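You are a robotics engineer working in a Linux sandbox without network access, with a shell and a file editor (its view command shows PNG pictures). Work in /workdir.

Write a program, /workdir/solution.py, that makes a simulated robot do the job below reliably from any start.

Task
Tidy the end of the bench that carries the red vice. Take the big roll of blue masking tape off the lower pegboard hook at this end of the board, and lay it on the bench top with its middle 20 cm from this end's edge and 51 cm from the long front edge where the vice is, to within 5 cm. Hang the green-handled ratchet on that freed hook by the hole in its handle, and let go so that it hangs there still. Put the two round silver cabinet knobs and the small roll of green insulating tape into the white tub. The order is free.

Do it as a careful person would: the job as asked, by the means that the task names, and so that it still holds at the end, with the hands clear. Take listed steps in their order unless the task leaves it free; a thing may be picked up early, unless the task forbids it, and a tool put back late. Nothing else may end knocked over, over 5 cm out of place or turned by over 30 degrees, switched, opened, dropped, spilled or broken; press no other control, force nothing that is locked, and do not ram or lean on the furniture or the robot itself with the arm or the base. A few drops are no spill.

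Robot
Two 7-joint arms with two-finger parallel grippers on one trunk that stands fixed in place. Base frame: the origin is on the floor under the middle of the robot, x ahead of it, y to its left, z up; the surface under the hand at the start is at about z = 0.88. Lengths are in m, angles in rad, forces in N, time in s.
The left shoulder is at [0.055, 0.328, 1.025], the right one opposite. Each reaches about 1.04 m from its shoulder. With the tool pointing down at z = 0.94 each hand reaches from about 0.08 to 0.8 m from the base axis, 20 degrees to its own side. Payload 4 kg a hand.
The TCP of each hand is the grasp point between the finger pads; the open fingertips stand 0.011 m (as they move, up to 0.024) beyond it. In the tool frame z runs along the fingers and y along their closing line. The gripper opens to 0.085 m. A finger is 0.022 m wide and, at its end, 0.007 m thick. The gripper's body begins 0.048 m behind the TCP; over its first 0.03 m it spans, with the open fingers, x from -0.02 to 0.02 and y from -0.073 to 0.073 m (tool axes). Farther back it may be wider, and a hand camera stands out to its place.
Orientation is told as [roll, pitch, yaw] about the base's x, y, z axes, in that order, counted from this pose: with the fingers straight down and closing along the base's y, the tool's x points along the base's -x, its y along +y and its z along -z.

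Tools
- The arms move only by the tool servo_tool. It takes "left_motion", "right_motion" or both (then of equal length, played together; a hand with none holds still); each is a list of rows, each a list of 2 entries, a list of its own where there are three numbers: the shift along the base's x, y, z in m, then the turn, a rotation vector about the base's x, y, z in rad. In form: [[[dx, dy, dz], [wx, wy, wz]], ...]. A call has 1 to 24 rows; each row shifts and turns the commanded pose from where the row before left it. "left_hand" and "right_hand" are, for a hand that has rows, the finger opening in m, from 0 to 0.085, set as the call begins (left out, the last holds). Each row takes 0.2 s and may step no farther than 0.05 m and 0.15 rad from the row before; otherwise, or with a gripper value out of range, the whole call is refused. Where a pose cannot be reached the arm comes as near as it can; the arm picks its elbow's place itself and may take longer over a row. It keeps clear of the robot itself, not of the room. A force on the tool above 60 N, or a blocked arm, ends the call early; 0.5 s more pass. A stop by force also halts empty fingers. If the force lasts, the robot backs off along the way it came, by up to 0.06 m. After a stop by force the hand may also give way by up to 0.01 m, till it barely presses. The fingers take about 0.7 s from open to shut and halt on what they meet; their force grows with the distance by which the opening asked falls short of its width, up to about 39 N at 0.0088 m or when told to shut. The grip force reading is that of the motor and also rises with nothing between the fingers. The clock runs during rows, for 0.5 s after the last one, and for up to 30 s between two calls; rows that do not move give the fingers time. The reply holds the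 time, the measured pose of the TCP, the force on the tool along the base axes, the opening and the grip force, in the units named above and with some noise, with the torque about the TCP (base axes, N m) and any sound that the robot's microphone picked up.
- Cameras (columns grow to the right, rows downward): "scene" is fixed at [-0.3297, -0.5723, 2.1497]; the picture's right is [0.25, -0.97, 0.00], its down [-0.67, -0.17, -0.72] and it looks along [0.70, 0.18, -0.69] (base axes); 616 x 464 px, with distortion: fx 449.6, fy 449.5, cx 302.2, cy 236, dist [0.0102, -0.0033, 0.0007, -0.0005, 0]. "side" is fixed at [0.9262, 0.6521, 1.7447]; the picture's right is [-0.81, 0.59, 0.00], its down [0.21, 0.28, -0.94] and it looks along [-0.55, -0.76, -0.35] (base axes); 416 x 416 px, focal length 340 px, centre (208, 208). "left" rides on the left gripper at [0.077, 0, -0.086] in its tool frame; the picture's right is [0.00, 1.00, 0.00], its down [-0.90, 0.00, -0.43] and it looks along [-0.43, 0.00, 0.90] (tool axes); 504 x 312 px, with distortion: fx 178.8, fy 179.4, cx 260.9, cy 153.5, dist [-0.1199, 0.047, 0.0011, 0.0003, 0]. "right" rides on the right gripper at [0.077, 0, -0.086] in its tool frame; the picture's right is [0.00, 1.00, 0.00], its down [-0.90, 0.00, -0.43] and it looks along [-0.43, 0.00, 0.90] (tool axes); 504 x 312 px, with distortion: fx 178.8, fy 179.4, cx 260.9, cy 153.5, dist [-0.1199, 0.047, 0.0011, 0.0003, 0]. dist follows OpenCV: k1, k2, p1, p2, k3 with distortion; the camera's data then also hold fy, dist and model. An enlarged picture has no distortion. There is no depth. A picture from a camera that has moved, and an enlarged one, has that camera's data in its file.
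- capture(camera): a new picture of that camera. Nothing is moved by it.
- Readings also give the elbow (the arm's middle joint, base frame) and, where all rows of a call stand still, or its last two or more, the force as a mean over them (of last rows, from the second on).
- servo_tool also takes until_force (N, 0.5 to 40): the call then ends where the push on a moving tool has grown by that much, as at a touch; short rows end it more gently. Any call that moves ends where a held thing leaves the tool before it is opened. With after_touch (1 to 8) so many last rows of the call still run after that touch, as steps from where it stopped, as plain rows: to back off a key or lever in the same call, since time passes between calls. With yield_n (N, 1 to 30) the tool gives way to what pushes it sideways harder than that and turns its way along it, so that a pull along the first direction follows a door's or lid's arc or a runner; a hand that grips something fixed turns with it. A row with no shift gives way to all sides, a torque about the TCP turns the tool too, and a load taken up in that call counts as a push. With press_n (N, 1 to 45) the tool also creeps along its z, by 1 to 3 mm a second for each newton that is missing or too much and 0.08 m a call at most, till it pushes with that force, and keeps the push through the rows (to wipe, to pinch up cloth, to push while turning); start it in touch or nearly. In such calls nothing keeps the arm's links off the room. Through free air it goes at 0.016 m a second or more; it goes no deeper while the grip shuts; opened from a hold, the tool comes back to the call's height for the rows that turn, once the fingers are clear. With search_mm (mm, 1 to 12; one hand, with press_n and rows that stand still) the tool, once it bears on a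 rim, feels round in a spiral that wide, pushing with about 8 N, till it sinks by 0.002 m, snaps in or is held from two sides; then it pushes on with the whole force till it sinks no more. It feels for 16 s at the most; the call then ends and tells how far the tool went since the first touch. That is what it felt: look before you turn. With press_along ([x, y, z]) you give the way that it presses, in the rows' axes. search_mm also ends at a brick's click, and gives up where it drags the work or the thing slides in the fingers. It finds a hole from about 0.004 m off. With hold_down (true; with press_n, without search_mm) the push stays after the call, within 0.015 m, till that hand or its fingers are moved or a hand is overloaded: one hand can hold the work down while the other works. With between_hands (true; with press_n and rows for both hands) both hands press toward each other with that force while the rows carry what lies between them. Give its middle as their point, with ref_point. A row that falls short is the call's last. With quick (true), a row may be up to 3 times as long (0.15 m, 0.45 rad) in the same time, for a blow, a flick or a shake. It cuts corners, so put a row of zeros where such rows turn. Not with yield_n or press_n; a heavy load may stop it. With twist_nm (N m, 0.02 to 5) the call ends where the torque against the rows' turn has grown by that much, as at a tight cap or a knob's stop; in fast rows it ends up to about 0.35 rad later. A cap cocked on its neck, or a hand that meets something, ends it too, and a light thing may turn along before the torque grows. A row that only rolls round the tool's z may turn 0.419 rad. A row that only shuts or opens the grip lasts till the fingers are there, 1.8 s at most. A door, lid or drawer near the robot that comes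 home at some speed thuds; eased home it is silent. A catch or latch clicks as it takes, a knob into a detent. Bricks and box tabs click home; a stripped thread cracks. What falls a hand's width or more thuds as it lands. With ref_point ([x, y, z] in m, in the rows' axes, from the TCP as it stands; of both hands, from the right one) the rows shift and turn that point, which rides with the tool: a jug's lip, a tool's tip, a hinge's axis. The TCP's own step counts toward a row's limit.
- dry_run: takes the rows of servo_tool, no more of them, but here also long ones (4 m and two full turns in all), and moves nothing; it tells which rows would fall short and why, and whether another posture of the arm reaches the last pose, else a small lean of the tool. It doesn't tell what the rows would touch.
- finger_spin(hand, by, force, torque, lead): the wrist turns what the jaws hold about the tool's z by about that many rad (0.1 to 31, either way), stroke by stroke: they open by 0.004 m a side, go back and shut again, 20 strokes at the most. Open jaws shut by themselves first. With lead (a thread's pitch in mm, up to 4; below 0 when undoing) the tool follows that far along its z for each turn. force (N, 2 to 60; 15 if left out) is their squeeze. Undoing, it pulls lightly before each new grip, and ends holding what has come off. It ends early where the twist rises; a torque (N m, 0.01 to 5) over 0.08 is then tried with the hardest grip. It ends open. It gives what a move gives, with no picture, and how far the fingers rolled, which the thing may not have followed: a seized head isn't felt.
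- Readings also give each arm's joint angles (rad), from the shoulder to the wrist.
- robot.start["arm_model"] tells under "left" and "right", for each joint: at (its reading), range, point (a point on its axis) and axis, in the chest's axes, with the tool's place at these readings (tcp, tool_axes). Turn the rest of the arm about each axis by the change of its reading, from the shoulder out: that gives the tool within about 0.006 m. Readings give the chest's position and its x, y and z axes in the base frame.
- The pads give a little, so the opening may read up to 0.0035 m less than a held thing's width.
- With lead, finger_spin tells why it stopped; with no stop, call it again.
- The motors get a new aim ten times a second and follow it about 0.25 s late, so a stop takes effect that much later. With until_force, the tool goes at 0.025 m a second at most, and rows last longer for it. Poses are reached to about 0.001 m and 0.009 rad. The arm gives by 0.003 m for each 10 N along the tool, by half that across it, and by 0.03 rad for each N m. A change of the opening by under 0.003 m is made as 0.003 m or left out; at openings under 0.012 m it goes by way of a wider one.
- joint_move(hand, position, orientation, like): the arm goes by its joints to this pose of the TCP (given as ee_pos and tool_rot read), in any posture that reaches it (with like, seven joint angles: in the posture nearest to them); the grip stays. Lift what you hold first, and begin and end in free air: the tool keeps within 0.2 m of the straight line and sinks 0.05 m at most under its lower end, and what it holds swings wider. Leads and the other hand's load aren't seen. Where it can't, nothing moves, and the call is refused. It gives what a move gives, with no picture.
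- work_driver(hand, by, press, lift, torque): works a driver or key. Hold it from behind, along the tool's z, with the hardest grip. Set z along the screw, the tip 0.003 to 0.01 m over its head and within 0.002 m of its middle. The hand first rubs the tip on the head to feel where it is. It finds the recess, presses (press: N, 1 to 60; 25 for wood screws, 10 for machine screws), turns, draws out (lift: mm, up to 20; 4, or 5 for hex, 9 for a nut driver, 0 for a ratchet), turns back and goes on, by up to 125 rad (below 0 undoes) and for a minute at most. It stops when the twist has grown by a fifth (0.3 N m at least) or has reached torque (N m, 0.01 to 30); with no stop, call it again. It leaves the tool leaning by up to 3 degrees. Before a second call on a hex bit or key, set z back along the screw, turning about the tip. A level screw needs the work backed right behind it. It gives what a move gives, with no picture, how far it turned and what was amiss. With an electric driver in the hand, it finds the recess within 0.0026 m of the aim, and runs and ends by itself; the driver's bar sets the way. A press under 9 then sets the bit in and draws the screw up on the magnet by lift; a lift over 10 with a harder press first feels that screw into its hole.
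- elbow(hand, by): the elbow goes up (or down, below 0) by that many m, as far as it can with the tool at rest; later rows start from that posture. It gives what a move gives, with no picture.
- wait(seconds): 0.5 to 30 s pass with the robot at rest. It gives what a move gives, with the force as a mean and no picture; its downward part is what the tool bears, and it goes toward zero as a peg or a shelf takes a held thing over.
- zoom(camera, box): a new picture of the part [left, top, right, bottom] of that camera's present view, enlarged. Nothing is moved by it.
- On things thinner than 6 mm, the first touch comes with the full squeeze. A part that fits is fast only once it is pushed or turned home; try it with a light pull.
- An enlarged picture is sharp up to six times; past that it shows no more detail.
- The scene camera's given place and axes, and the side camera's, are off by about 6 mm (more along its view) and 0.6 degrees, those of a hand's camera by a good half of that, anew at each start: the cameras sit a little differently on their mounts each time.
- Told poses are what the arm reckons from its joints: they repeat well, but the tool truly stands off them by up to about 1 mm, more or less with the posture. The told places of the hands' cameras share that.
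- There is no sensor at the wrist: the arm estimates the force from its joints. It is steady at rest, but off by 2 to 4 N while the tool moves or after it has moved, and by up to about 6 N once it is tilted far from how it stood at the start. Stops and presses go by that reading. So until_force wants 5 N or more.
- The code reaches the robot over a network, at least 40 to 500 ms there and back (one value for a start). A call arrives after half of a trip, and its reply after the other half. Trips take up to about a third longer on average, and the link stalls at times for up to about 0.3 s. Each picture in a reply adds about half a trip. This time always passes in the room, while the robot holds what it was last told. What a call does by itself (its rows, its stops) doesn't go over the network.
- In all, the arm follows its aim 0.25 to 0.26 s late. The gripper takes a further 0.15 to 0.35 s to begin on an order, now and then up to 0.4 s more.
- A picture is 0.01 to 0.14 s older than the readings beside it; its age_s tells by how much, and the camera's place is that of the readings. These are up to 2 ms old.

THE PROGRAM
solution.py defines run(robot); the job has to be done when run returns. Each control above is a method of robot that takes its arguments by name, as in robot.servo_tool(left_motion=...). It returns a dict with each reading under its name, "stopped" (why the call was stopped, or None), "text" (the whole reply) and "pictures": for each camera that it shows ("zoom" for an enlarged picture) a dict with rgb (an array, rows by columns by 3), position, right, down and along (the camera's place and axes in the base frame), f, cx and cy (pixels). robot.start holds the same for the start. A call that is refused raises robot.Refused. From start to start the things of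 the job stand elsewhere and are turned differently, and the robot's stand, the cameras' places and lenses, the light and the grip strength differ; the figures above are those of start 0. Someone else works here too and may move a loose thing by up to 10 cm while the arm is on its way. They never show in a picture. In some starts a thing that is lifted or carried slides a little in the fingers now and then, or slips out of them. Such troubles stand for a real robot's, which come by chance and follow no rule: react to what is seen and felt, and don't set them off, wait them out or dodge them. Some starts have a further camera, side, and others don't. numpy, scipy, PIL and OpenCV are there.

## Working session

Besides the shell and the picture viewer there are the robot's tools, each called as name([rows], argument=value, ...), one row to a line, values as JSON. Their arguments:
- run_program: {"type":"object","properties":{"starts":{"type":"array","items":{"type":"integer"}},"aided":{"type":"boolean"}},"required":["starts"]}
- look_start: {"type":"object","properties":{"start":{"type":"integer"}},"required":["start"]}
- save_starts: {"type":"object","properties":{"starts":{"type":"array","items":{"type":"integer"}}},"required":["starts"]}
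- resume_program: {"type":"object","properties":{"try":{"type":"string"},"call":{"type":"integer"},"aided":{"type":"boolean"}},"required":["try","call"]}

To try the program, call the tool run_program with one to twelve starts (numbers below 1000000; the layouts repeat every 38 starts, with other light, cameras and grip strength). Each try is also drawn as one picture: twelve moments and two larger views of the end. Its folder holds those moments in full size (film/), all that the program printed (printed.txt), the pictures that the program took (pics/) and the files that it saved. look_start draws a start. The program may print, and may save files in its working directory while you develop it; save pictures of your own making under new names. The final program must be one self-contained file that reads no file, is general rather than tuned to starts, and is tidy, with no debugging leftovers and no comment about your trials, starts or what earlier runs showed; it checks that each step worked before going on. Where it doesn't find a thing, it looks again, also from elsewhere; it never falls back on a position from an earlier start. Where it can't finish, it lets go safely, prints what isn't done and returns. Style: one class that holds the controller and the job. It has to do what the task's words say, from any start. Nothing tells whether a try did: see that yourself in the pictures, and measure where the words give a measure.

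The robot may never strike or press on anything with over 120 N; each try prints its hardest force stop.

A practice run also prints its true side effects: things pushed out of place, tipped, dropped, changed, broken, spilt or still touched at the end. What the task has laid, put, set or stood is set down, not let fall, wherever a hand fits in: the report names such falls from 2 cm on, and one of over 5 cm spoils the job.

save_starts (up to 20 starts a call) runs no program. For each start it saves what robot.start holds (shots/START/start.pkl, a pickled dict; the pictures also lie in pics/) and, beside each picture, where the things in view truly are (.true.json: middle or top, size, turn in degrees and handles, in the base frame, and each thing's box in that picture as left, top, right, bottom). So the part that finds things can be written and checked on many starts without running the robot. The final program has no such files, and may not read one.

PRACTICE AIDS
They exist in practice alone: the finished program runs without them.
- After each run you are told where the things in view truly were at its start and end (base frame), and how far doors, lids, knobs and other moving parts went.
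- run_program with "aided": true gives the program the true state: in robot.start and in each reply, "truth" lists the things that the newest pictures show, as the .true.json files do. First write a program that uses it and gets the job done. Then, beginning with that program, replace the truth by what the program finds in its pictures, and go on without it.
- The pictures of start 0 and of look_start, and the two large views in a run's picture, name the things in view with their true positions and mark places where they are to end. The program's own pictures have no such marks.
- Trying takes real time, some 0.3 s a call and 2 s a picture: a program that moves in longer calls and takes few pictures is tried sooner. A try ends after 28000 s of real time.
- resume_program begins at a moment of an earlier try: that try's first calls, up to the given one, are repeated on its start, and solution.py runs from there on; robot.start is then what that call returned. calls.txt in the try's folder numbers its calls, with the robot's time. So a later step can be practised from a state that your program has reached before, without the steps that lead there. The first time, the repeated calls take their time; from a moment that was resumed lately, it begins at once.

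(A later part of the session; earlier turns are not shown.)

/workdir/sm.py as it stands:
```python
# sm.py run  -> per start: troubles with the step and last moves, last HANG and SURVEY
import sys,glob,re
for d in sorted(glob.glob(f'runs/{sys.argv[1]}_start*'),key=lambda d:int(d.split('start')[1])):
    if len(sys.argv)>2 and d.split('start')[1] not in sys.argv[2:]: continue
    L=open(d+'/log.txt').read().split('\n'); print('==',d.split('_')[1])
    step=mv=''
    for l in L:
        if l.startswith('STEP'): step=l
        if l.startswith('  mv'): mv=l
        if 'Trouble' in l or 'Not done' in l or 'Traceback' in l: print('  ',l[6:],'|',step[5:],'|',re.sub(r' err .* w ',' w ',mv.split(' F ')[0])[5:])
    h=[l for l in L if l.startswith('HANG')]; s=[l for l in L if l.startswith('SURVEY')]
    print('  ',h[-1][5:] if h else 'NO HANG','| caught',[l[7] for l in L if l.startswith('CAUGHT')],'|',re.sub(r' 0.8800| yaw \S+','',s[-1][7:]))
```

```bash
cd /workdir; for s in 212 220; do for r in 063 064; do echo $r $s; grep -A8 -m1 "STEP pick tape" runs/${r}_start$s/log.txt | cut -c1-230; grep -m2 SURVEY runs/${r}_start$s/log.txt | grep -o "tape([^)]*)"; done; done; for s in 222 24; do echo $s; grep -B7 -m1 "tape slipped" runs/064_start$s/log.txt | cut -c1-230; grep SURVEY runs/064_start$s/log.txt | grep -o "tape([^)]*)"; done
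```

```text
063 212
STEP pick tape t 29.5
  mv t=63.4 (0.4942 -0.3334 1.0057) hlb [-75.0, -20.0, 0.0] err [1.3 0.  0.3] w 0.0304 F [0.9, 0.8, 0.4] q [0.0, 0.4, 0.4, 1.5, -0.5, 1.4, -0.9] el 1.40  
SPOT tape view 10 score 0.90 (0.5040 -0.2900 0.8800) yaw -75.0 shift [0. 0.]
  mv t=68.1 (0.4841 -0.3001 0.9115) hlb [-75.0, -20.0, 0.0] err [0.1 0.2 0. ] w 0.0304 F [0.4, 1.2, 0.5] q [0.1, 0.5, 0.4, 1.7, -0.5, 1.2, -0.8] el 1.39  
  mv t=69.3 (0.4845 -0.3000 0.9121) hlb [-75.0, -20.0, 0.0] err [0.5 0.3 0.6] w 0.0 F [0.9, 1.5, 0.1] q [0.1, 0.5, 0.4, 1.7, -0.5, 1.2, -0.8] el 1.39  
  mv t=70.7 (0.4845 -0.3000 0.9122) hlb [-75.0, -20.0, 0.0] err [0.5 0.3 0.7] w 0.0299 F [0.8, 1.6, 0.0] q [0.1, 0.5, 0.4, 1.7, -0.5, 1.2, -0.8] el 1.39  
  mv t=72.6 (0.4937 -0.3336 1.0065) hlb [-75.0, -20.0, 0.0] err [ 0.8 -0.2  1.1] w 0.0299 F [1.0, 2.4, 0.1] q [0.0, 0.4, 0.4, 1.5, -0.5, 1.5, -0.8] el 1.40  
PRINT Trouble: the fingers did not shut on the tape.
  mv t=74.6 (0.4210 -0.3799 1.1607) hlb [-90.0, 0.0, 0.0] err [1.  0.1 0.7] w 0.0299 F [1.2, 0.8, -0.5] q [0.3, 0.1, 0.5, 1.4, -0.1, 1.7, -1.4] el 1.44  
tape(0.5040 -0.2900 0.8800)
tape(0.4612 -0.2403 0.8800)
064 212
STEP pick tape t 30.2
  mv t=64.0 (0.4914 -0.3329 1.0053) hlb [-75.0, -20.0, 0.0] err [-1.5  0.5 -0.1] w 0.0304 F [2.2, 0.2, -0.6] q [0.1, 0.4, 0.4, 1.5, -0.5, 1.5, -0.8] el 1.40  
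SPOT tape view 10 score 0.90 (0.5030 -0.2903 0.8800) yaw -75.0 shift [-1.  -0.3]
  mv t=68.8 (0.4815 -0.3000 0.9116) hlb [-75.0, -20.0, -0.0] err [-1.5  0.6  0.1] w 0.0304 F [1.2, 1.3, 0.3] q [0.1, 0.5, 0.4, 1.7, -0.6, 1.2, -0.8] el 1.39  
  mv t=70.0 (0.4814 -0.3002 0.9119) hlb [-75.0, -20.0, -0.0] err [-1.6  0.4  0.4] w 0.0185 F [0.9, 1.4, 0.6] q [0.1, 0.5, 0.4, 1.7, -0.6, 1.2, -0.8] el 1.39  
  mv t=71.7 (0.4911 -0.3339 1.0061) hlb [-75.0, -20.0, 0.0] err [-0.8 -0.2  0.7] w 0.0 F [0.8, 1.0, -0.3] q [0.1, 0.4, 0.5, 1.5, -0.5, 1.5, -0.8] el 1.40 stopped in row 6 (right hand): the held thing left the tool; the commanded p
PRINT Trouble: the tape slipped from the fingers.
  mv t=73.7 (0.4202 -0.3802 1.1607) hlb [-90.0, -0.0, 0.0] err [ 0.2 -0.2  0.7] w 0.0 F [1.3, 0.9, 0.6] q [0.3, 0.1, 0.5, 1.4, -0.1, 1.7, -1.4] el 1.44  
  mv t=81.0 (0.4240 -0.4539 1.1737) hlb [57.0, 8.0, 0.0] err [-1.1  0.2  0. ] w 0.0 F [0.4, 1.4, -0.4] q [-0.5, 0.2, -0.1, 1.3, -0.1, 1.7, 1.4] el 1.44  
tape(0.5040 -0.2900 0.8800)
tape(0.5108 -0.3140 0.8800)
063 220
STEP pick tape t 33.5
  mv t=67.7 (0.5496 -0.2159 1.0088) hlb [-30.0, -12.0, -0.0] err [1.  0.4 0.2] w 0.0297 F [1.6, -2.8, -0.5] q [0.3, 0.6, 0.3, 1.2, -0.3, 1.6, -0.6] el 1.37  
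SPOT tape view 10 score 0.89 (0.5189 -0.2245 0.8800) yaw -30.0 shift [ 0.9 -0.5]
  mv t=72.8 (0.5332 -0.2062 0.9103) hlb [-30.0, -12.0, -0.0] err [ 0.9  0.6 -0.3] w 0.0297 F [1.8, -0.6, 1.4] q [0.3, 0.7, 0.2, 1.4, -0.3, 1.3, -0.5] el 1.36  
  mv t=74.3 (0.5332 -0.2065 0.9112) hlb [-30.0, -12.0, -0.0] err [0.9 0.3 0.6] w 0.0 F [1.8, -2.0, 1.2] q [0.3, 0.7, 0.2, 1.4, -0.3, 1.3, -0.5] el 1.36  
  mv t=75.8 (0.5332 -0.2065 0.9112) hlb [-30.0, -12.0, -0.0] err [0.9 0.3 0.6] w 0.03 F [1.8, -2.0, 1.3] q [0.3, 0.7, 0.2, 1.4, -0.3, 1.3, -0.5] el 1.36  
  mv t=77.8 (0.5498 -0.2168 1.0090) hlb [-30.0, -12.0, -0.0] err [ 1.2 -0.5  0.4] w 0.03 F [2.4, 0.9, 0.8] q [0.3, 0.6, 0.3, 1.2, -0.2, 1.6, -0.6] el 1.37  
PRINT Trouble: the fingers did not shut on the tape.
  mv t=81.1 (0.4212 -0.3795 1.1605) hlb [-90.0, -0.0, -0.0] err [1.2 0.5 0.5] w 0.03 F [0.9, 0.1, 1.0] q [0.3, 0.1, 0.5, 1.4, -0.1, 1.7, -1.4] el 1.44  
tape(0.5180 -0.2240 0.8800)
tape(0.4815 -0.1663 0.8800)
064 220
STEP pick tape t 33.4
  mv t=68.2 (0.5499 -0.2162 1.0094) hlb [-30.0, -12.0, -0.0] err [1.3 0.1 0.8] w 0.0297 F [1.0, -0.7, -0.1] q [0.3, 0.6, 0.2, 1.1, -0.2, 1.6, -0.6] el 1.37  
SPOT tape view 10 score 0.90 (0.5189 -0.2245 0.8800) yaw -30.0 shift [ 0.9 -0.5]
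  mv t=73.3 (0.5324 -0.2064 0.9111) hlb [-30.0, -12.0, -0.0] err [0.1 0.4 0.5] w 0.0297 F [0.8, -3.3, 0.6] q [0.3, 0.7, 0.2, 1.4, -0.3, 1.3, -0.5] el 1.36  
  mv t=74.8 (0.5325 -0.2067 0.9112) hlb [-30.0, -12.0, -0.0] err [0.2 0.1 0.6] w 0.0177 F [1.1, -3.1, 0.9] q [0.3, 0.7, 0.2, 1.4, -0.3, 1.3, -0.5] el 1.36  
  mv t=76.8 (0.5511 -0.2165 1.0090) hlb [-30.0, -12.0, -0.0] err [1.6 0.3 0.4] w 0.0 F [0.6, -0.9, 0.3] q [0.3, 0.6, 0.3, 1.1, -0.3, 1.6, -0.6] el 1.37 stopped in row 6 (right hand): the held thing left the tool; the commanded pos
PRINT Trouble: the tape slipped from the fingers.
  mv t=80.1 (0.4195 -0.3804 1.1598) hlb [-90.0, -0.0, 0.0] err [-0.5 -0.4 -0.2] w 0.0 F [0.7, -0.9, 1.2] q [0.3, 0.1, 0.6, 1.4, -0.1, 1.7, -1.4] el 1.44  
  mv t=87.7 (0.4261 -0.4542 1.1742) hlb [57.0, 8.0, 1.0] err [ 0.7 -0.3  0.4] w 0.0 F [0.7, 0.0, 0.0] q [-0.5, 0.2, -0.1, 1.3, -0.1, 1.7, 1.4] el 1.44  
tape(0.5180 -0.2240 0.8800)
tape(0.5481 -0.2406 0.8800)
222
STEP deliver tape t 158.4
STEP pick tape t 158.4
  mv t=192.2 (0.7174 -0.1678 0.9985) hlb [-42.0, 34.0, -0.0] err [ 0.5 -0.3  1. ] w 0.03 F [-1.2, -0.3, 0.9] q [0.6, 0.8, 0.3, 1.0, 0.4, 1.1, -1.3] el 1.32  
SPOT tape view 23 score 0.95 (0.7504 -0.2260 0.8800) yaw -42.9 shift [1.4 1.5]
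  mv t=197.5 (0.7594 -0.2056 0.9160) hlb [-43.0, 34.0, -0.0] err [ 0.5 -0.3  1.1] w 0.03 F [0.7, -1.5, 1.0] q [0.5, 0.9, 0.3, 1.1, 0.3, 1.0, -1.3] el 1.28  
  mv t=199.2 (0.7593 -0.2053 0.9160) hlb [-42.0, 34.0, -0.0] err [ 0.4 -0.   1.1] w 0.0151 F [0.5, -1.1, 1.2] q [0.5, 0.9, 0.3, 1.1, 0.3, 1.0, -1.3] el 1.28  
  mv t=200.8 (0.7299 -0.1779 0.9759) hlb [-42.0, 34.0, -0.0] err [ 12.3 -11.1 -21.6] w 0.0 F [-0.3, -0.7, -1.4] q [0.6, 0.8, 0.3, 1.1, 0.3, 1.1, -1.3] el 1.31 stopped in row 5 (right hand): the held thing left the tool; the comman
PRINT Trouble: the tape slipped from the fingers.
tape(0.6980 -0.1420 0.8800)
tape(0.7490 -0.2274 0.8800)
tape(0.7307 -0.2144 0.8800)
24
STEP deliver tape t 139.8
STEP pick tape t 139.8
  mv t=174.9 (0.4725 -0.2481 0.9982) hlb [24.0, -35.0, 0.0] err [1.2 0.  0.7] w 0.0299 F [-0.1, 0.7, -0.2] q [0.3, 0.8, 0.1, 1.1, 0.1, 1.9, 0.2] el 1.33  
SPOT tape view 23 score 0.86 (0.4221 -0.2936 0.8800) yaw 23.5 shift [0.9 0.4]
  mv t=179.6 (0.4212 -0.2702 0.9153) hlb [24.0, -35.0, 0.0] err [0.7 0.1 0.4] w 0.0299 F [0.3, 0.5, -0.5] q [0.3, 0.7, 0.1, 1.4, 0.1, 1.6, 0.2] el 1.34  
  mv t=181.2 (0.4214 -0.2701 0.9156) hlb [24.0, -35.0, 0.0] err [0.9 0.2 0.7] w 0.0148 F [0.6, -0.1, -0.8] q [0.3, 0.7, 0.1, 1.4, 0.1, 1.6, 0.2] el 1.34  
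  mv t=182.4 (0.4566 -0.2548 0.9716) hlb [24.0, -34.0, 0.0] err [-15.6  -7.1 -25.9] w 0.0 F [0.9, -1.7, 0.2] q [0.3, 0.7, 0.1, 1.2, 0.1, 1.8, 0.2] el 1.34 stopped in row 5 (right hand): the held thing left the tool; the commanded 
PRINT Trouble: the tape slipped from the fingers.
tape(0.3860 -0.2020 0.8800)
tape(0.4211 -0.2940 0.8800)
tape(0.4489 -0.2760 0.8800)
```

```bash
cd /workdir; cp main.py main_v7.py
```

```text
(no output)
```

run_program(starts=[223,224,225,226,227,228,229,230,231,232,233,234])

```text
start 223: the program ran to its end; ended at 494 s after 199 calls; force stops 0; side effects: none; picture: runs/065_start223/film.png
truly, at the start (base frame, m): masking tape middle [0.402, -0.844, 1.591], turned -11.0 degrees; ratchet middle [0.467, -0.6, 0.896], turned 14.0 degrees; bottom right pegboard hook top [0.402, -0.811, 1.629], turned 180.0 degrees; insulating tape middle [0.5, -0.212, 0.889], turned 124.0 degrees; weighing tub inside top [0.465, -0.395, 0.883], turned -36.0 degrees; cabinet knob middle [0.315, -0.475, 0.892], turned -125.0 degrees; cabinet knob middle [0.319, -0.359, 0.892], turned -97.0 degrees; weighing tub middle [0.465, -0.395, 0.905], turned -36.0 degrees; vice jaw middle [0.34, -0.147, 0.958], slid to 0.0 (shut 0.0, open 0.064); vice screw handle middle [0.316, -0.057, 0.93], turned to 0.0 degrees (shut 0.0, open 3840.0); bench grinder wheels middle [0.77, -0.48, 1.005], turned to 0.0 degrees (shut 0.0, open 180.0)
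truly, at the end (base frame, m): masking tape middle [0.4, -0.669, 0.892], turned -74.0 degrees; ratchet middle [0.39, -0.717, 1.573], turned 91.0 degrees; bottom right pegboard hook top [0.402, -0.811, 1.629], turned 180.0 degrees; insulating tape middle [0.438, -0.394, 0.893], turned 51.0 degrees; weighing tub inside top [0.467, -0.396, 0.883], turned -35.0 degrees; cabinet knob middle [0.491, -0.424, 0.896], turned -83.0 degrees; cabinet knob middle [0.486, -0.372, 0.896], turned -95.0 degrees; weighing tub middle [0.467, -0.396, 0.905], turned -35.0 degrees; vice jaw middle [0.34, -0.147, 0.958], slid to 0.0 (shut 0.0, open 0.064); bench grinder wheels middle [0.77, -0.48, 1.005], turned to 0.0 degrees (shut 0.0, open 180.0); vice screw handle middle [0.316, -0.057, 0.93], turned to 0.0 degrees (shut 0.0, open 3840.0); bench grinder switch middle [0.77, -0.405, 0.908], turned to -7.0 degrees (shut -7.0, open 7.0)
truly, parts that move: vice jaw slides from 0 (shut) to 64 (open) mm: 0 at the start, 0 to 0 on the way, 0 at the end; vice screw handle turns from 0 (shut) to 3840 (open) degrees: 0 at the start, 0 to 0 on the way, 0 at the end; bench grinder wheels turns from 0 (shut) to 180 (open) degrees: 0 at the start, 0 to 0 on the way, 0 at the end; bench grinder switch turns from -7 (shut) to 7 (open) degrees: -7 at the start, -7 to -7 on the way, -7 at the end
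Trouble: the fingers did not shut on the tape.
Trouble: the knob slipped from the fingers.
The job is done.

start 224: the program ran to its end; ended at 344 s after 144 calls; force stops 0; side effects: none; picture: runs/065_start224/film.png
truly, at the start (base frame, m): masking tape middle [0.402, -0.794, 1.591], turned -11.0 degrees; ratchet middle [0.301, -0.548, 0.896], turned 7.0 degrees; bottom right pegboard hook top [0.402, -0.761, 1.629], turned 180.0 degrees; insulating tape middle [0.459, -0.24, 0.889], turned 68.0 degrees; weighing tub inside top [0.49, -0.499, 0.883], turned -112.0 degrees; cabinet knob middle [0.264, -0.325, 0.892], turned -101.0 degrees; cabinet knob middle [0.261, -0.403, 0.892], turned 78.0 degrees; vice jaw middle [0.34, -0.097, 0.958], slid to 0.0 (shut 0.0, open 0.064); weighing tub middle [0.49, -0.499, 0.905], turned -112.0 degrees; vice screw handle middle [0.316, -0.007, 0.93], turned to 0.0 degrees (shut 0.0, open 3840.0); bench grinder wheels middle [0.77, -0.43, 1.005], turned to 0.0 degrees (shut 0.0, open 180.0)
truly, at the end (base frame, m): 
truly, parts that move: vice jaw slides from 0 (shut) to 64 (open) mm: 0 at the start, 0 to 0 on the way, 0 at the end; vice screw handle turns from 0 (shut) to 3840 (open) degrees: 0 at the start, 0 to 0 on the way, 0 at the end; bench grinder wheels turns from 0 (shut) to 180 (open) degrees: 0 at the start, 0 to 0 on the way, 0 at the end; bench grinder switch turns from -7 (shut) to 7 (open) degrees: -7 at the start, -7 to -7 on the way, -7 at the end
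The job is done.

start 225: the program ran to its end; ended at 404 s after 171 calls; force stops 0; side effects: none; picture: runs/065_start225/film.png
truly, at the start (base frame, m): masking tape middle [0.452, -0.844, 1.591], turned -11.0 degrees; ratchet middle [0.484, -0.59, 0.896], turned -22.0 degrees; bottom right pegboard hook top [0.452, -0.811, 1.629], turned 180.0 degrees; insulating tape middle [0.634, -0.211, 0.889], turned 20.0 degrees; weighing tub inside top [0.576, -0.365, 0.883], turned -157.0 degrees; cabinet knob middle [0.517, -0.222, 0.892], turned -5.0 degrees; cabinet knob middle [0.356, -0.484, 0.892], turned 158.0 degrees; vice jaw middle [0.39, -0.147, 0.958], slid to 0.0 (shut 0.0, open 0.064); weighing tub middle [0.576, -0.365, 0.905], turned -157.0 degrees; vice screw handle middle [0.366, -0.057, 0.93], turned to 0.0 degrees (shut 0.0, open 3840.0)
truly, at the end (base frame, m): 
truly, parts that move: vice jaw slides from 0 (shut) to 64 (open) mm: 0 at the start, 0 to 0 on the way, 0 at the end; vice screw handle turns from 0 (shut) to 3840 (open) degrees: 0 at the start, 0 to 0 on the way, 0 at the end; bench grinder wheels turns from 0 (shut) to 180 (open) degrees: 0 at the start, 0 to 0 on the way, 0 at the end; bench grinder switch turns from -7 (shut) to 7 (open) degrees: -7 at the start, -7 to -7 on the way, -7 at the end
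Trouble: the ratchet slipped from the fingers.
The job is done.

start 226: the program ran to its end; ended at 344 s after 143 calls; force stops 0; side effects: none; picture: runs/065_start226/film.png
truly, at the start (base frame, m): masking tape middle [0.402, -0.794, 1.591], turned -11.0 degrees; ratchet middle [0.443, -0.544, 0.896], turned 178.0 degrees; bottom right pegboard hook top [0.402, -0.761, 1.629], turned 180.0 degrees; insulating tape middle [0.232, -0.165, 0.889], turned -160.0 degrees; weighing tub inside top [0.427, -0.369, 0.883], turned 110.0 degrees; cabinet knob middle [0.295, -0.539, 0.892], turned -10.0 degrees; cabinet knob middle [0.287, -0.481, 0.892], turned -101.0 degrees; weighing tub middle [0.427, -0.369, 0.905], turned 109.0 degrees; vice jaw middle [0.34, -0.097, 0.958], slid to 0.0 (shut 0.0, open 0.064); vice screw handle middle [0.316, -0.007, 0.93], turned to 0.0 degrees (shut 0.0, open 3840.0); bench grinder wheels middle [0.77, -0.43, 1.005], turned to 0.0 degrees (shut 0.0, open 180.0)
truly, at the end (base frame, m): masking tape middle [0.397, -0.62, 0.892], turned -75.0 degrees; ratchet middle [0.39, -0.667, 1.573], turned 90.0 degrees; bottom right pegboard hook top [0.402, -0.761, 1.629], turned 180.0 degrees; insulating tape middle [0.434, -0.341, 0.893], turned -126.0 degrees; weighing tub inside top [0.427, -0.369, 0.883], turned 110.0 degrees; cabinet knob middle [0.448, -0.399, 0.896], turned -38.0 degrees; cabinet knob middle [0.408, -0.396, 0.896], turned -5.0 degrees; weighing tub middle [0.427, -0.369, 0.905], turned 110.0 degrees; vice jaw middle [0.34, -0.097, 0.958], slid to 0.0 (shut 0.0, open 0.064); bench grinder wheels middle [0.77, -0.43, 1.005], turned to 0.0 degrees (shut 0.0, open 180.0); vice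 screw handle middle [0.316, -0.007, 0.93], turned to 0.0 degrees (shut 0.0, open 3840.0); bench grinder switch middle [0.77, -0.355, 0.908], turned to -7.0 degrees (shut -7.0, open 7.0)
truly, parts that move: vice jaw slides from 0 (shut) to 64 (open) mm: 0 at the start, 0 to 0 on the way, 0 at the end; vice screw handle turns from 0 (shut) to 3840 (open) degrees: 0 at the start, 0 to 0 on the way, 0 at the end; bench grinder wheels turns from 0 (shut) to 180 (open) degrees: 0 at the start, 0 to 0 on the way, 0 at the end; bench grinder switch turns from -7 (shut) to 7 (open) degrees: -7 at the start, -7 to -7 on the way, -7 at the end
The job is done.

start 227: the program ran to its end; ended at 437 s after 153 calls; force stops 0; side effects: none; picture: runs/065_start227/film.png
truly, at the start (base frame, m): masking tape middle [0.402, -0.794, 1.591], turned -11.0 degrees; ratchet middle [0.349, -0.564, 0.896], turned 1.0 degrees; bottom right pegboard hook top [0.402, -0.761, 1.629], turned 180.0 degrees; insulating tape middle [0.549, -0.146, 0.889], turned -103.0 degrees; weighing tub inside top [0.494, -0.35, 0.883], turned -73.0 degrees; cabinet knob middle [0.248, -0.28, 0.892], turned 84.0 degrees; cabinet knob middle [0.504, -0.478, 0.892], turned -155.0 degrees; weighing tub middle [0.494, -0.35, 0.905], turned -73.0 degrees; vice jaw middle [0.34, -0.097, 0.958], slid to 0.0 (shut 0.0, open 0.064); vice screw handle middle [0.316, -0.007, 0.93], turned to 0.0 degrees (shut 0.0, open 3840.0); bench grinder wheels middle [0.77, -0.43, 1.005], turned to 0.0 degrees (shut 0.0, open 180.0)
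truly, at the end (base frame, m): masking tape middle [0.4, -0.621, 0.892], turned -74.0 degrees; ratchet middle [0.39, -0.667, 1.573], turned 90.0 degrees; bottom right pegboard hook top [0.402, -0.761, 1.629], turned 180.0 degrees; insulating tape middle [0.474, -0.33, 0.893], turned -58.0 degrees; weighing tub inside top [0.494, -0.35, 0.883], turned -73.0 degrees; cabinet knob middle [0.526, -0.344, 0.896], turned 118.0 degrees; cabinet knob middle [0.502, -0.389, 0.896], turned 130.0 degrees; weighing tub middle [0.494, -0.35, 0.905], turned -73.0 degrees; vice jaw middle [0.34, -0.097, 0.958], slid to 0.0 (shut 0.0, open 0.064); bench grinder wheels middle [0.77, -0.43, 1.005], turned to 0.0 degrees (shut 0.0, open 180.0); vice screw handle middle [0.316, -0.007, 0.93], turned to 0.0 degrees (shut 0.0, open 3840.0); bench grinder switch middle [0.77, -0.355, 0.908], turned to -7.0 degrees (shut -7.0, open 7.0)
truly, parts that move: vice jaw slides from 0 (shut) to 64 (open) mm: 0 at the start, 0 to 0 on the way, 0 at the end; vice screw handle turns from 0 (shut) to 3840 (open) degrees: 0 at the start, 0 to 0 on the way, 0 at the end; bench grinder wheels turns from 0 (shut) to 180 (open) degrees: 0 at the start, 0 to 0 on the way, 0 at the end; bench grinder switch turns from -7 (shut) to 7 (open) degrees: -7 at the start, -7 to -7 on the way, -7 at the end
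The job is done.

start 228: the program ran to its end; ended at 527 s after 225 calls; force stops 0; side effects: none; picture: runs/065_start228/film.png
truly, at the start (base frame, m): masking tape middle [0.402, -0.794, 1.591], turned -11.0 degrees; ratchet middle [0.469, -0.521, 0.896], turned 169.0 degrees; bottom right pegboard hook top [0.402, -0.761, 1.629], turned 180.0 degrees; insulating tape middle [0.371, -0.331, 0.889], turned -139.0 degrees; weighing tub inside top [0.5, -0.383, 0.883], turned -84.0 degrees; cabinet knob middle [0.448, -0.197, 0.892], turned 44.0 degrees; cabinet knob middle [0.223, -0.349, 0.892], turned 155.0 degrees; weighing tub middle [0.5, -0.383, 0.905], turned -84.0 degrees; vice jaw middle [0.34, -0.097, 0.958], slid to 0.0 (shut 0.0, open 0.064); vice screw handle middle [0.316, -0.007, 0.93], turned to 0.0 degrees (shut 0.0, open 3840.0); bench grinder wheels middle [0.77, -0.43, 1.005], turned to 0.0 degrees (shut 0.0, open 180.0)
truly, at the end (base frame, m): masking tape middle [0.398, -0.619, 0.892], turned -72.0 degrees; ratchet middle [0.389, -0.668, 1.573], turned 91.0 degrees; bottom right pegboard hook top [0.402, -0.761, 1.629], turned 180.0 degrees; insulating tape middle [0.519, -0.407, 0.893], turned 140.0 degrees; weighing tub inside top [0.5, -0.383, 0.883], turned -84.0 degrees; cabinet knob middle [0.504, -0.347, 0.896], turned -58.0 degrees; cabinet knob middle [0.467, -0.364, 0.896], turned 115.0 degrees; weighing tub middle [0.5, -0.383, 0.905], turned -84.0 degrees; vice jaw middle [0.34, -0.097, 0.958], slid to 0.0 (shut 0.0, open 0.064); bench grinder wheels middle [0.77, -0.43, 1.005], turned to 0.0 degrees (shut 0.0, open 180.0); vice screw handle middle [0.316, -0.007, 0.93], turned to 0.0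 degrees (shut 0.0, open 3840.0); bench grinder switch middle [0.77, -0.355, 0.908], turned to -7.0 degrees (shut -7.0, open 7.0)
truly, parts that move: vice jaw slides from 0 (shut) to 64 (open) mm: 0 at the start, 0 to 0 on the way, 0 at the end; vice screw handle turns from 0 (shut) to 3840 (open) degrees: 0 at the start, 0 to 0 on the way, 0 at the end; bench grinder wheels turns from 0 (shut) to 180 (open) degrees: 0 at the start, 0 to 0 on the way, 0 at the end; bench grinder switch turns from -7 (shut) to 7 (open) degrees: -7 at the start, -7 to -7 on the way, -7 at the end
Trouble: the knob slipped from the fingers.
Trouble: the knob slipped from the fingers.
The job is done.

start 229: the program ran to its end; ended at 332 s after 143 calls; force stops 0; side effects: none; picture: runs/065_start229/film.png
truly, at the start (base frame, m): masking tape middle [0.402, -0.794, 1.591], turned -11.0 degrees; ratchet middle [0.396, -0.448, 0.896], turned 44.0 degrees; bottom right pegboard hook top [0.402, -0.761, 1.629], turned 180.0 degrees; insulating tape middle [0.438, -0.289, 0.889], turned -11.0 degrees; weighing tub inside top [0.643, -0.212, 0.883], turned -114.0 degrees; cabinet knob middle [0.345, -0.33, 0.892], turned -28.0 degrees; cabinet knob middle [0.451, -0.172, 0.892], turned -45.0 degrees; vice jaw middle [0.34, -0.097, 0.958], slid to 0.0 (shut 0.0, open 0.064); weighing tub middle [0.643, -0.212, 0.905], turned -114.0 degrees; vice screw handle middle [0.316, -0.007, 0.93], turned to 0.0 degrees (shut 0.0, open 3840.0); bench grinder wheels middle [0.77, -0.43, 1.005], turned to 0.0 degrees (shut 0.0, open 180.0)
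truly, at the end (base frame, m): masking tape middle [0.397, -0.62, 0.892], turned -75.0 degrees; ratchet middle [0.39, -0.667, 1.573], turned 90.0 degrees; bottom right pegboard hook top [0.402, -0.761, 1.629], turned 180.0 degrees; insulating tape middle [0.62, -0.23, 0.893], turned -5.0 degrees; weighing tub inside top [0.643, -0.212, 0.883], turned -114.0 degrees; cabinet knob middle [0.677, -0.204, 0.896], turned 42.0 degrees; cabinet knob middle [0.644, -0.173, 0.896], turned -140.0 degrees; vice jaw middle [0.34, -0.097, 0.958], slid to 0.0 (shut 0.0, open 0.064); weighing tub middle [0.643, -0.212, 0.905], turned -114.0 degrees; bench grinder wheels middle [0.77, -0.43, 1.005], turned to 0.0 degrees (shut 0.0, open 180.0); vice screw handle middle [0.316, -0.007, 0.93], turned to 0.0 degrees (shut 0.0, open 3840.0); bench grinder switch middle [0.77, -0.355, 0.908], turned to -7.0 degrees (shut -7.0, open 7.0)
truly, parts that move: vice jaw slides from 0 (shut) to 64 (open) mm: 0 at the start, 0 to 0 on the way, 0 at the end; vice screw handle turns from 0 (shut) to 3840 (open) degrees: 0 at the start, 0 to 0 on the way, 0 at the end; bench grinder wheels turns from 0 (shut) to 180 (open) degrees: 0 at the start, 0 to 0 on the way, 0 at the end; bench grinder switch turns from -7 (shut) to 7 (open) degrees: -7 at the start, -7 to -7 on the way, -7 at the end
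The job is done.

start 230: the program ran to its end; ended at 442 s after 189 calls; force stops 0; side effects: none; picture: runs/065_start230/film.png
truly, at the start (base frame, m): masking tape middle [0.402, -0.794, 1.591], turned -11.0 degrees; ratchet middle [0.49, -0.507, 0.896], turned 170.0 degrees; bottom right pegboard hook top [0.402, -0.761, 1.629], turned 180.0 degrees; insulating tape middle [0.498, -0.139, 0.889], turned 90.0 degrees; weighing tub inside top [0.461, -0.271, 0.883], turned 89.0 degrees; cabinet knob middle [0.406, -0.387, 0.892], turned -47.0 degrees; cabinet knob middle [0.278, -0.393, 0.892], turned 160.0 degrees; weighing tub middle [0.461, -0.271, 0.905], turned 89.0 degrees; vice jaw middle [0.34, -0.097, 0.958], slid to 0.0 (shut 0.0, open 0.064); vice screw handle middle [0.316, -0.007, 0.93], turned to 0.0 degrees (shut 0.0, open 3840.0); bench grinder wheels middle [0.77, -0.43, 1.005], turned to 0.0 degrees (shut 0.0, open 180.0)
truly, at the end (base frame, m): masking tape middle [0.406, -0.613, 0.892], turned -68.0 degrees; ratchet middle [0.391, -0.667, 1.573], turned 90.0 degrees; bottom right pegboard hook top [0.402, -0.761, 1.629], turned 180.0 degrees; insulating tape middle [0.446, -0.297, 0.893], turned 106.0 degrees; weighing tub inside top [0.461, -0.271, 0.883], turned 89.0 degrees; cabinet knob middle [0.455, -0.235, 0.896], turned -40.0 degrees; cabinet knob middle [0.492, -0.249, 0.896], turned -148.0 degrees; weighing tub middle [0.461, -0.271, 0.905], turned 89.0 degrees; vice jaw middle [0.34, -0.097, 0.958], slid to 0.0 (shut 0.0, open 0.064); bench grinder wheels middle [0.77, -0.43, 1.005], turned to 0.0 degrees (shut 0.0, open 180.0); vice screw handle middle [0.316, -0.007, 0.93], turned to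 0.0 degrees (shut 0.0, open 3840.0); bench grinder switch middle [0.77, -0.355, 0.908], turned to -7.0 degrees (shut -7.0, open 7.0)
truly, parts that move: vice jaw slides from 0 (shut) to 64 (open) mm: 0 at the start, 0 to 0 on the way, 0 at the end; vice screw handle turns from 0 (shut) to 3840 (open) degrees: 0 at the start, 0 to 0 on the way, 0 at the end; bench grinder wheels turns from 0 (shut) to 180 (open) degrees: 0 at the start, 0 to 0 on the way, 0 at the end; bench grinder switch turns from -7 (shut) to 7 (open) degrees: -7 at the start, -7 to -7 on the way, -7 at the end
Trouble: the ratchet slipped from the fingers.
Trouble: the roll slipped from the fingers.
The job is done.

start 231: the program ran to its end; ended at 402 s after 171 calls; force stops 0; side effects: none; picture: runs/065_start231/film.png
truly, at the start (base frame, m): masking tape middle [0.452, -0.844, 1.591], turned -11.0 degrees; ratchet middle [0.569, -0.563, 0.896], turned 174.0 degrees; bottom right pegboard hook top [0.452, -0.811, 1.629], turned 180.0 degrees; insulating tape middle [0.605, -0.369, 0.889], turned -24.0 degrees; weighing tub inside top [0.675, -0.234, 0.883], turned -179.0 degrees; cabinet knob middle [0.487, -0.228, 0.892], turned -162.0 degrees; cabinet knob middle [0.296, -0.624, 0.892], turned -156.0 degrees; vice jaw middle [0.39, -0.147, 0.958], slid to 0.0 (shut 0.0, open 0.064); vice screw handle middle [0.366, -0.057, 0.93], turned to 0.0 degrees (shut 0.0, open 3840.0); weighing tub middle [0.675, -0.234, 0.905], turned -179.0 degrees
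truly, at the end (base frame, m): masking tape middle [0.448, -0.669, 0.892], turned -73.0 degrees; ratchet middle [0.44, -0.717, 1.573], turned 91.0 degrees; bottom right pegboard hook top [0.452, -0.811, 1.629], turned 180.0 degrees; insulating tape middle [0.651, -0.252, 0.893], turned -138.0 degrees; weighing tub inside top [0.675, -0.234, 0.883], turned -179.0 degrees; cabinet knob middle [0.674, -0.203, 0.896], turned 121.0 degrees; cabinet knob middle [0.707, -0.244, 0.896], turned -60.0 degrees; vice jaw middle [0.39, -0.147, 0.958], slid to 0.0 (shut 0.0, open 0.064); weighing tub middle [0.675, -0.234, 0.905], turned -179.0 degrees; vice screw handle middle [0.366, -0.057, 0.93], turned to 0.0 degrees (shut 0.0, open 3840.0); bench grinder wheels middle [0.82, -0.48, 1.005], turned to 0.0 degrees (shut 0.0, open 180.0)
truly, parts that move: vice jaw slides from 0 (shut) to 64 (open) mm: 0 at the start, 0 to 0 on the way, 0 at the end; vice screw handle turns from 0 (shut) to 3840 (open) degrees: 0 at the start, 0 to 0 on the way, 0 at the end; bench grinder wheels turns from 0 (shut) to 180 (open) degrees: 0 at the start, 0 to 0 on the way, 0 at the end; bench grinder switch turns from -7 (shut) to 7 (open) degrees: -7 at the start, -7 to -7 on the way, -7 at the end
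Trouble: the fingers did not shut on the knob.
The job is done.

start 232: the program ran to its end; ended at 537 s after 195 calls; force stops 0; side effects: none; picture: runs/065_start232/film.png
truly, at the start (base frame, m): masking tape middle [0.402, -0.794, 1.591], turned -11.0 degrees; ratchet middle [0.439, -0.361, 0.896], turned -135.0 degrees; bottom right pegboard hook top [0.402, -0.761, 1.629], turned 180.0 degrees; insulating tape middle [0.599, -0.154, 0.889], turned -118.0 degrees; weighing tub inside top [0.753, -0.268, 0.883], turned 97.0 degrees; cabinet knob middle [0.231, -0.399, 0.892], turned 2.0 degrees; cabinet knob middle [0.225, -0.304, 0.892], turned -5.0 degrees; vice jaw middle [0.34, -0.097, 0.958], slid to 0.0 (shut 0.0, open 0.064); vice screw handle middle [0.316, -0.007, 0.93], turned to 0.0 degrees (shut 0.0, open 3840.0); bench grinder wheels middle [0.77, -0.43, 1.005], turned to 0.0 degrees (shut 0.0, open 180.0); weighing tub middle [0.753, -0.268, 0.905], turned 97.0 degrees
truly, at the end (base frame, m): masking tape middle [0.397, -0.619, 0.892], turned -74.0 degrees; ratchet middle [0.391, -0.667, 1.573], turned 90.0 degrees; bottom right pegboard hook top [0.402, -0.761, 1.629], turned 180.0 degrees; insulating tape middle [0.775, -0.29, 0.893], turned -77.0 degrees; weighing tub inside top [0.756, -0.267, 0.883], turned 95.0 degrees; cabinet knob middle [0.73, -0.276, 0.896], turned 83.0 degrees; cabinet knob middle [0.747, -0.236, 0.896], turned -77.0 degrees; vice jaw middle [0.34, -0.097, 0.958], slid to 0.0 (shut 0.0, open 0.064); bench grinder wheels middle [0.77, -0.43, 1.005], turned to 0.0 degrees (shut 0.0, open 180.0); vice screw handle middle [0.316, -0.007, 0.93], turned to 0.0 degrees (shut 0.0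, open 3840.0); bench grinder switch middle [0.77, -0.355, 0.908], turned to -7.0 degrees (shut -7.0, open 7.0); weighing tub middle [0.756, -0.267, 0.905], turned 95.0 degrees
truly, parts that move: vice jaw slides from 0 (shut) to 64 (open) mm: 0 at the start, 0 to 0 on the way, 0 at the end; vice screw handle turns from 0 (shut) to 3840 (open) degrees: 0 at the start, 0 to 0 on the way, 0 at the end; bench grinder wheels turns from 0 (shut) to 180 (open) degrees: 0 at the start, 0 to 0 on the way, 0 at the end; bench grinder switch turns from -7 (shut) to 7 (open) degrees: -7 at the start, -7 to -7 on the way, -7 at the end
Trouble: the knob slipped from the fingers.
The job is done.

start 233: the program ran to its end; ended at 468 s after 189 calls; force stops 0; side effects: none; picture: runs/065_start233/film.png
truly, at the start (base frame, m): masking tape middle [0.402, -0.794, 1.591], turned -11.0 degrees; ratchet middle [0.545, -0.515, 0.896], turned 28.0 degrees; bottom right pegboard hook top [0.402, -0.761, 1.629], turned 180.0 degrees; insulating tape middle [0.61, -0.148, 0.889], turned -99.0 degrees; weighing tub inside top [0.51, -0.286, 0.883], turned -106.0 degrees; cabinet knob middle [0.431, -0.173, 0.892], turned 84.0 degrees; cabinet knob middle [0.254, -0.299, 0.892], turned -80.0 degrees; weighing tub middle [0.51, -0.286, 0.905], turned -106.0 degrees; vice jaw middle [0.34, -0.097, 0.958], slid to 0.0 (shut 0.0, open 0.064); vice screw handle middle [0.316, -0.007, 0.93], turned to 0.0 degrees (shut 0.0, open 3840.0); bench grinder wheels middle [0.77, -0.43, 1.005], turned to 0.0 degrees (shut 0.0, open 180.0)
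truly, at the end (base frame, m): 
truly, parts that move: vice jaw slides from 0 (shut) to 64 (open) mm: 0 at the start, 0 to 0 on the way, 0 at the end; vice screw handle turns from 0 (shut) to 3840 (open) degrees: 0 at the start, 0 to 0 on the way, 0 at the end; bench grinder wheels turns from 0 (shut) to 180 (open) degrees: 0 at the start, 0 to 0 on the way, 0 at the end; bench grinder switch turns from -7 (shut) to 7 (open) degrees: -7 at the start, -7 to -7 on the way, -7 at the end
Trouble: the fingers did not shut on the tape.
Trouble: the ratchet slipped from the fingers.
The job is done.

start 234: the program ran to its end; ended at 329 s after 143 calls; force stops 0; side effects: none; picture: runs/065_start234/film.png
truly, at the start (base frame, m): masking tape middle [0.402, -0.794, 1.591], turned -11.0 degrees; ratchet middle [0.381, -0.482, 0.896], turned 102.0 degrees; bottom right pegboard hook top [0.402, -0.761, 1.629], turned 180.0 degrees; insulating tape middle [0.548, -0.348, 0.889], turned -158.0 degrees; weighing tub inside top [0.689, -0.245, 0.883], turned -40.0 degrees; cabinet knob middle [0.53, -0.507, 0.892], turned -19.0 degrees; cabinet knob middle [0.293, -0.478, 0.892], turned 101.0 degrees; vice jaw middle [0.34, -0.097, 0.958], slid to 0.0 (shut 0.0, open 0.064); vice screw handle middle [0.316, -0.007, 0.93], turned to 0.0 degrees (shut 0.0, open 3840.0); weighing tub middle [0.689, -0.245, 0.905], turned -40.0 degrees; bench grinder wheels middle [0.77, -0.43, 1.005], turned to 0.0 degrees (shut 0.0, open 180.0)
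truly, at the end (base frame, m): 
truly, parts that move: vice jaw slides from 0 (shut) to 64 (open) mm: 0 at the start, 0 to 0 on the way, 0 at the end; vice screw handle turns from 0 (shut) to 3840 (open) degrees: 0 at the start, 0 to 0 on the way, 0 at the end; bench grinder wheels turns from 0 (shut) to 180 (open) degrees: 0 at the start, 0 to 0 on the way, 0 at the end; bench grinder switch turns from -7 (shut) to 7 (open) degrees: -7 at the start, -7 to -7 on the way, -7 at the end
The job is done.
```

```bash
cd /workdir
python3 sm.py 065 | grep -v "^==" | cut -c1-200
```

```text
   Trouble: the fingers did not shut on the tape. | pick tape t 33.7 | t=78.5 (0.5116 -0.1928 1.0098) hlb [-30.0, 0.0, -0.0] w 0.0299
   Trouble: the knob slipped from the fingers. | put  t 193.7 | t=196.9 (0.4636 -0.3722 1.0055) hlb [-122.0, -12.0, -0.0] w 0.0031
   view 57 score 1.08 hole [ -0.3  -4.9 -15.6] swing 1 | caught ['T'] | corner (0.2010 -0.1610) tub(0.4678 -0.3956) roll(0.4006 -0.6682) tub: ['tape', 'knob', 'knob']
   view 35 score 1.11 hole [ -3.7  -6.3 -14.2] swing -1 | caught ['T'] | corner (0.2010 -0.1090) tub(0.4899 -0.4978) roll(0.3977 -0.6195) tub: ['tape', 'knob', 'knob']
   Trouble: the ratchet slipped from the fingers. | pick ratchet t 159.6 | t=178.6 (0.5100 -0.6004 0.9938) hlb [-22.0, 0.0, -0.0] w 0.0
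   view 46 score 1.04 hole [ -0.3  -6.3 -14.2] swing 1 | caught ['T'] | corner (0.2510 -0.1610) tub(0.5769 -0.3653) roll(0.4481 -0.6714) tub: ['tape', 'knob', 'knob']
   view 35 score 1.06 hole [ -3.7  -6.3 -14.2] swing -1 | caught ['T'] | corner (0.2010 -0.1110) tub(0.4279 -0.3686) roll(0.3977 -0.6204) tub: ['tape', 'knob', 'knob']
   view 37 score 1.08 hole [ -3.7  -6.3 -14.2] swing -1 | caught ['T'] | corner (0.2010 -0.1110) tub(0.4953 -0.3500) roll(0.4000 -0.6207) tub: ['tape', 'knob', 'knob']
   Trouble: the knob slipped from the fingers. | put  t 145.7 | t=149.1 (0.3592 -0.3692 1.0126) hlb [-24.0, -0.0, 0.0] w 0.0
   Trouble: the knob slipped from the fingers. | put  t 213.5 | t=217.0 (0.4286 -0.3800 1.0138) hlb [-11.0, -0.0, 0.0] w 0.0
   view 65 score 1.09 hole [ -0.3  -6.3 -14.2] swing 1 | caught ['T'] | corner (0.1990 -0.1110) tub(0.4997 -0.3831) roll(0.3972 -0.6190) tub: ['tape', 'knob', 'knob']
   view 35 score 1.07 hole [ -3.7  -6.3 -14.2] swing -1 | caught ['T'] | corner (0.2010 -0.1110) tub(0.6442 -0.2125) roll(0.3981 -0.6206) tub: ['tape', 'knob', 'knob']
   Trouble: the ratchet slipped from the fingers. | pick ratchet t 162.5 | t=181.8 (0.4627 -0.5024 0.9647) hlb [-9.0, -0.0, -0.0] w 0.0
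   Trouble: the roll slipped from the fingers. | put  t 286.4 | t=295.1 (0.3532 -0.6075 0.9311) hlb [-90.0, 20.0, 0.0] w 0.0
   view 55 score 1.08 hole [ -3.7  -4.9 -15.6] swing -1 | caught ['T'] | corner (0.2010 -0.1110) tub(0.4610 -0.2710) roll(0.4060 -0.6130) tub: ['tape', 'knob', 'knob']
   Trouble: the fingers did not shut on the knob. | pick knob t 129.8 | t=150.4 (0.2960 -0.5996 1.0022) hlb [-90.0, 12.0, 1.0] w 0.0409
   view 46 score 1.07 hole [ -0.3  -6.3 -14.2] swing 1 | caught ['T'] | corner (0.2490 -0.1610) tub(0.6740 -0.2340) roll(0.4470 -0.6680) tub: ['tape', 'knob', 'knob']
   Trouble: the knob slipped from the fingers. | put  t 124.1 | t=129.7 (0.7035 -0.2757 1.0910) hlb [7.0, 12.0, 0.0] w 0.0
   view 58 score 1.10 hole [ -3.7  -4.9 -15.6] swing -1 | caught ['T'] | corner (0.1990 -0.1110) tub(0.7553 -0.2677) roll(0.3968 -0.6190) tub: ['tape', 'knob', 'knob']
   Trouble: the fingers did not shut on the tape. | pick tape t 32.4 | t=77.2 (0.6202 -0.1302 1.0096) hlb [-30.0, 0.0, -0.0] w 0.03
   Trouble: the ratchet slipped from the fingers. | put  t 269.3 | t=274.1 (0.5032 -0.5931 1.0015) hlb [-90.0, -17.0, -0.0] w 0.0
   view 55 score 1.08 hole [ -0.3  -4.9 -15.6] swing 1 | caught ['T'] | corner (0.1990 -0.1110) tub(0.5097 -0.2863) roll(0.3964 -0.6189) tub: ['tape', 'knob', 'knob']
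   view 35 score 1.03 hole [ -0.3  -4.9 -15.6] swing 1 | caught ['T'] | corner (0.2010 -0.1110) tub(0.6904 -0.2458) roll(0.3982 -0.6204) tub: ['tape', 'knob', 'knob']
```

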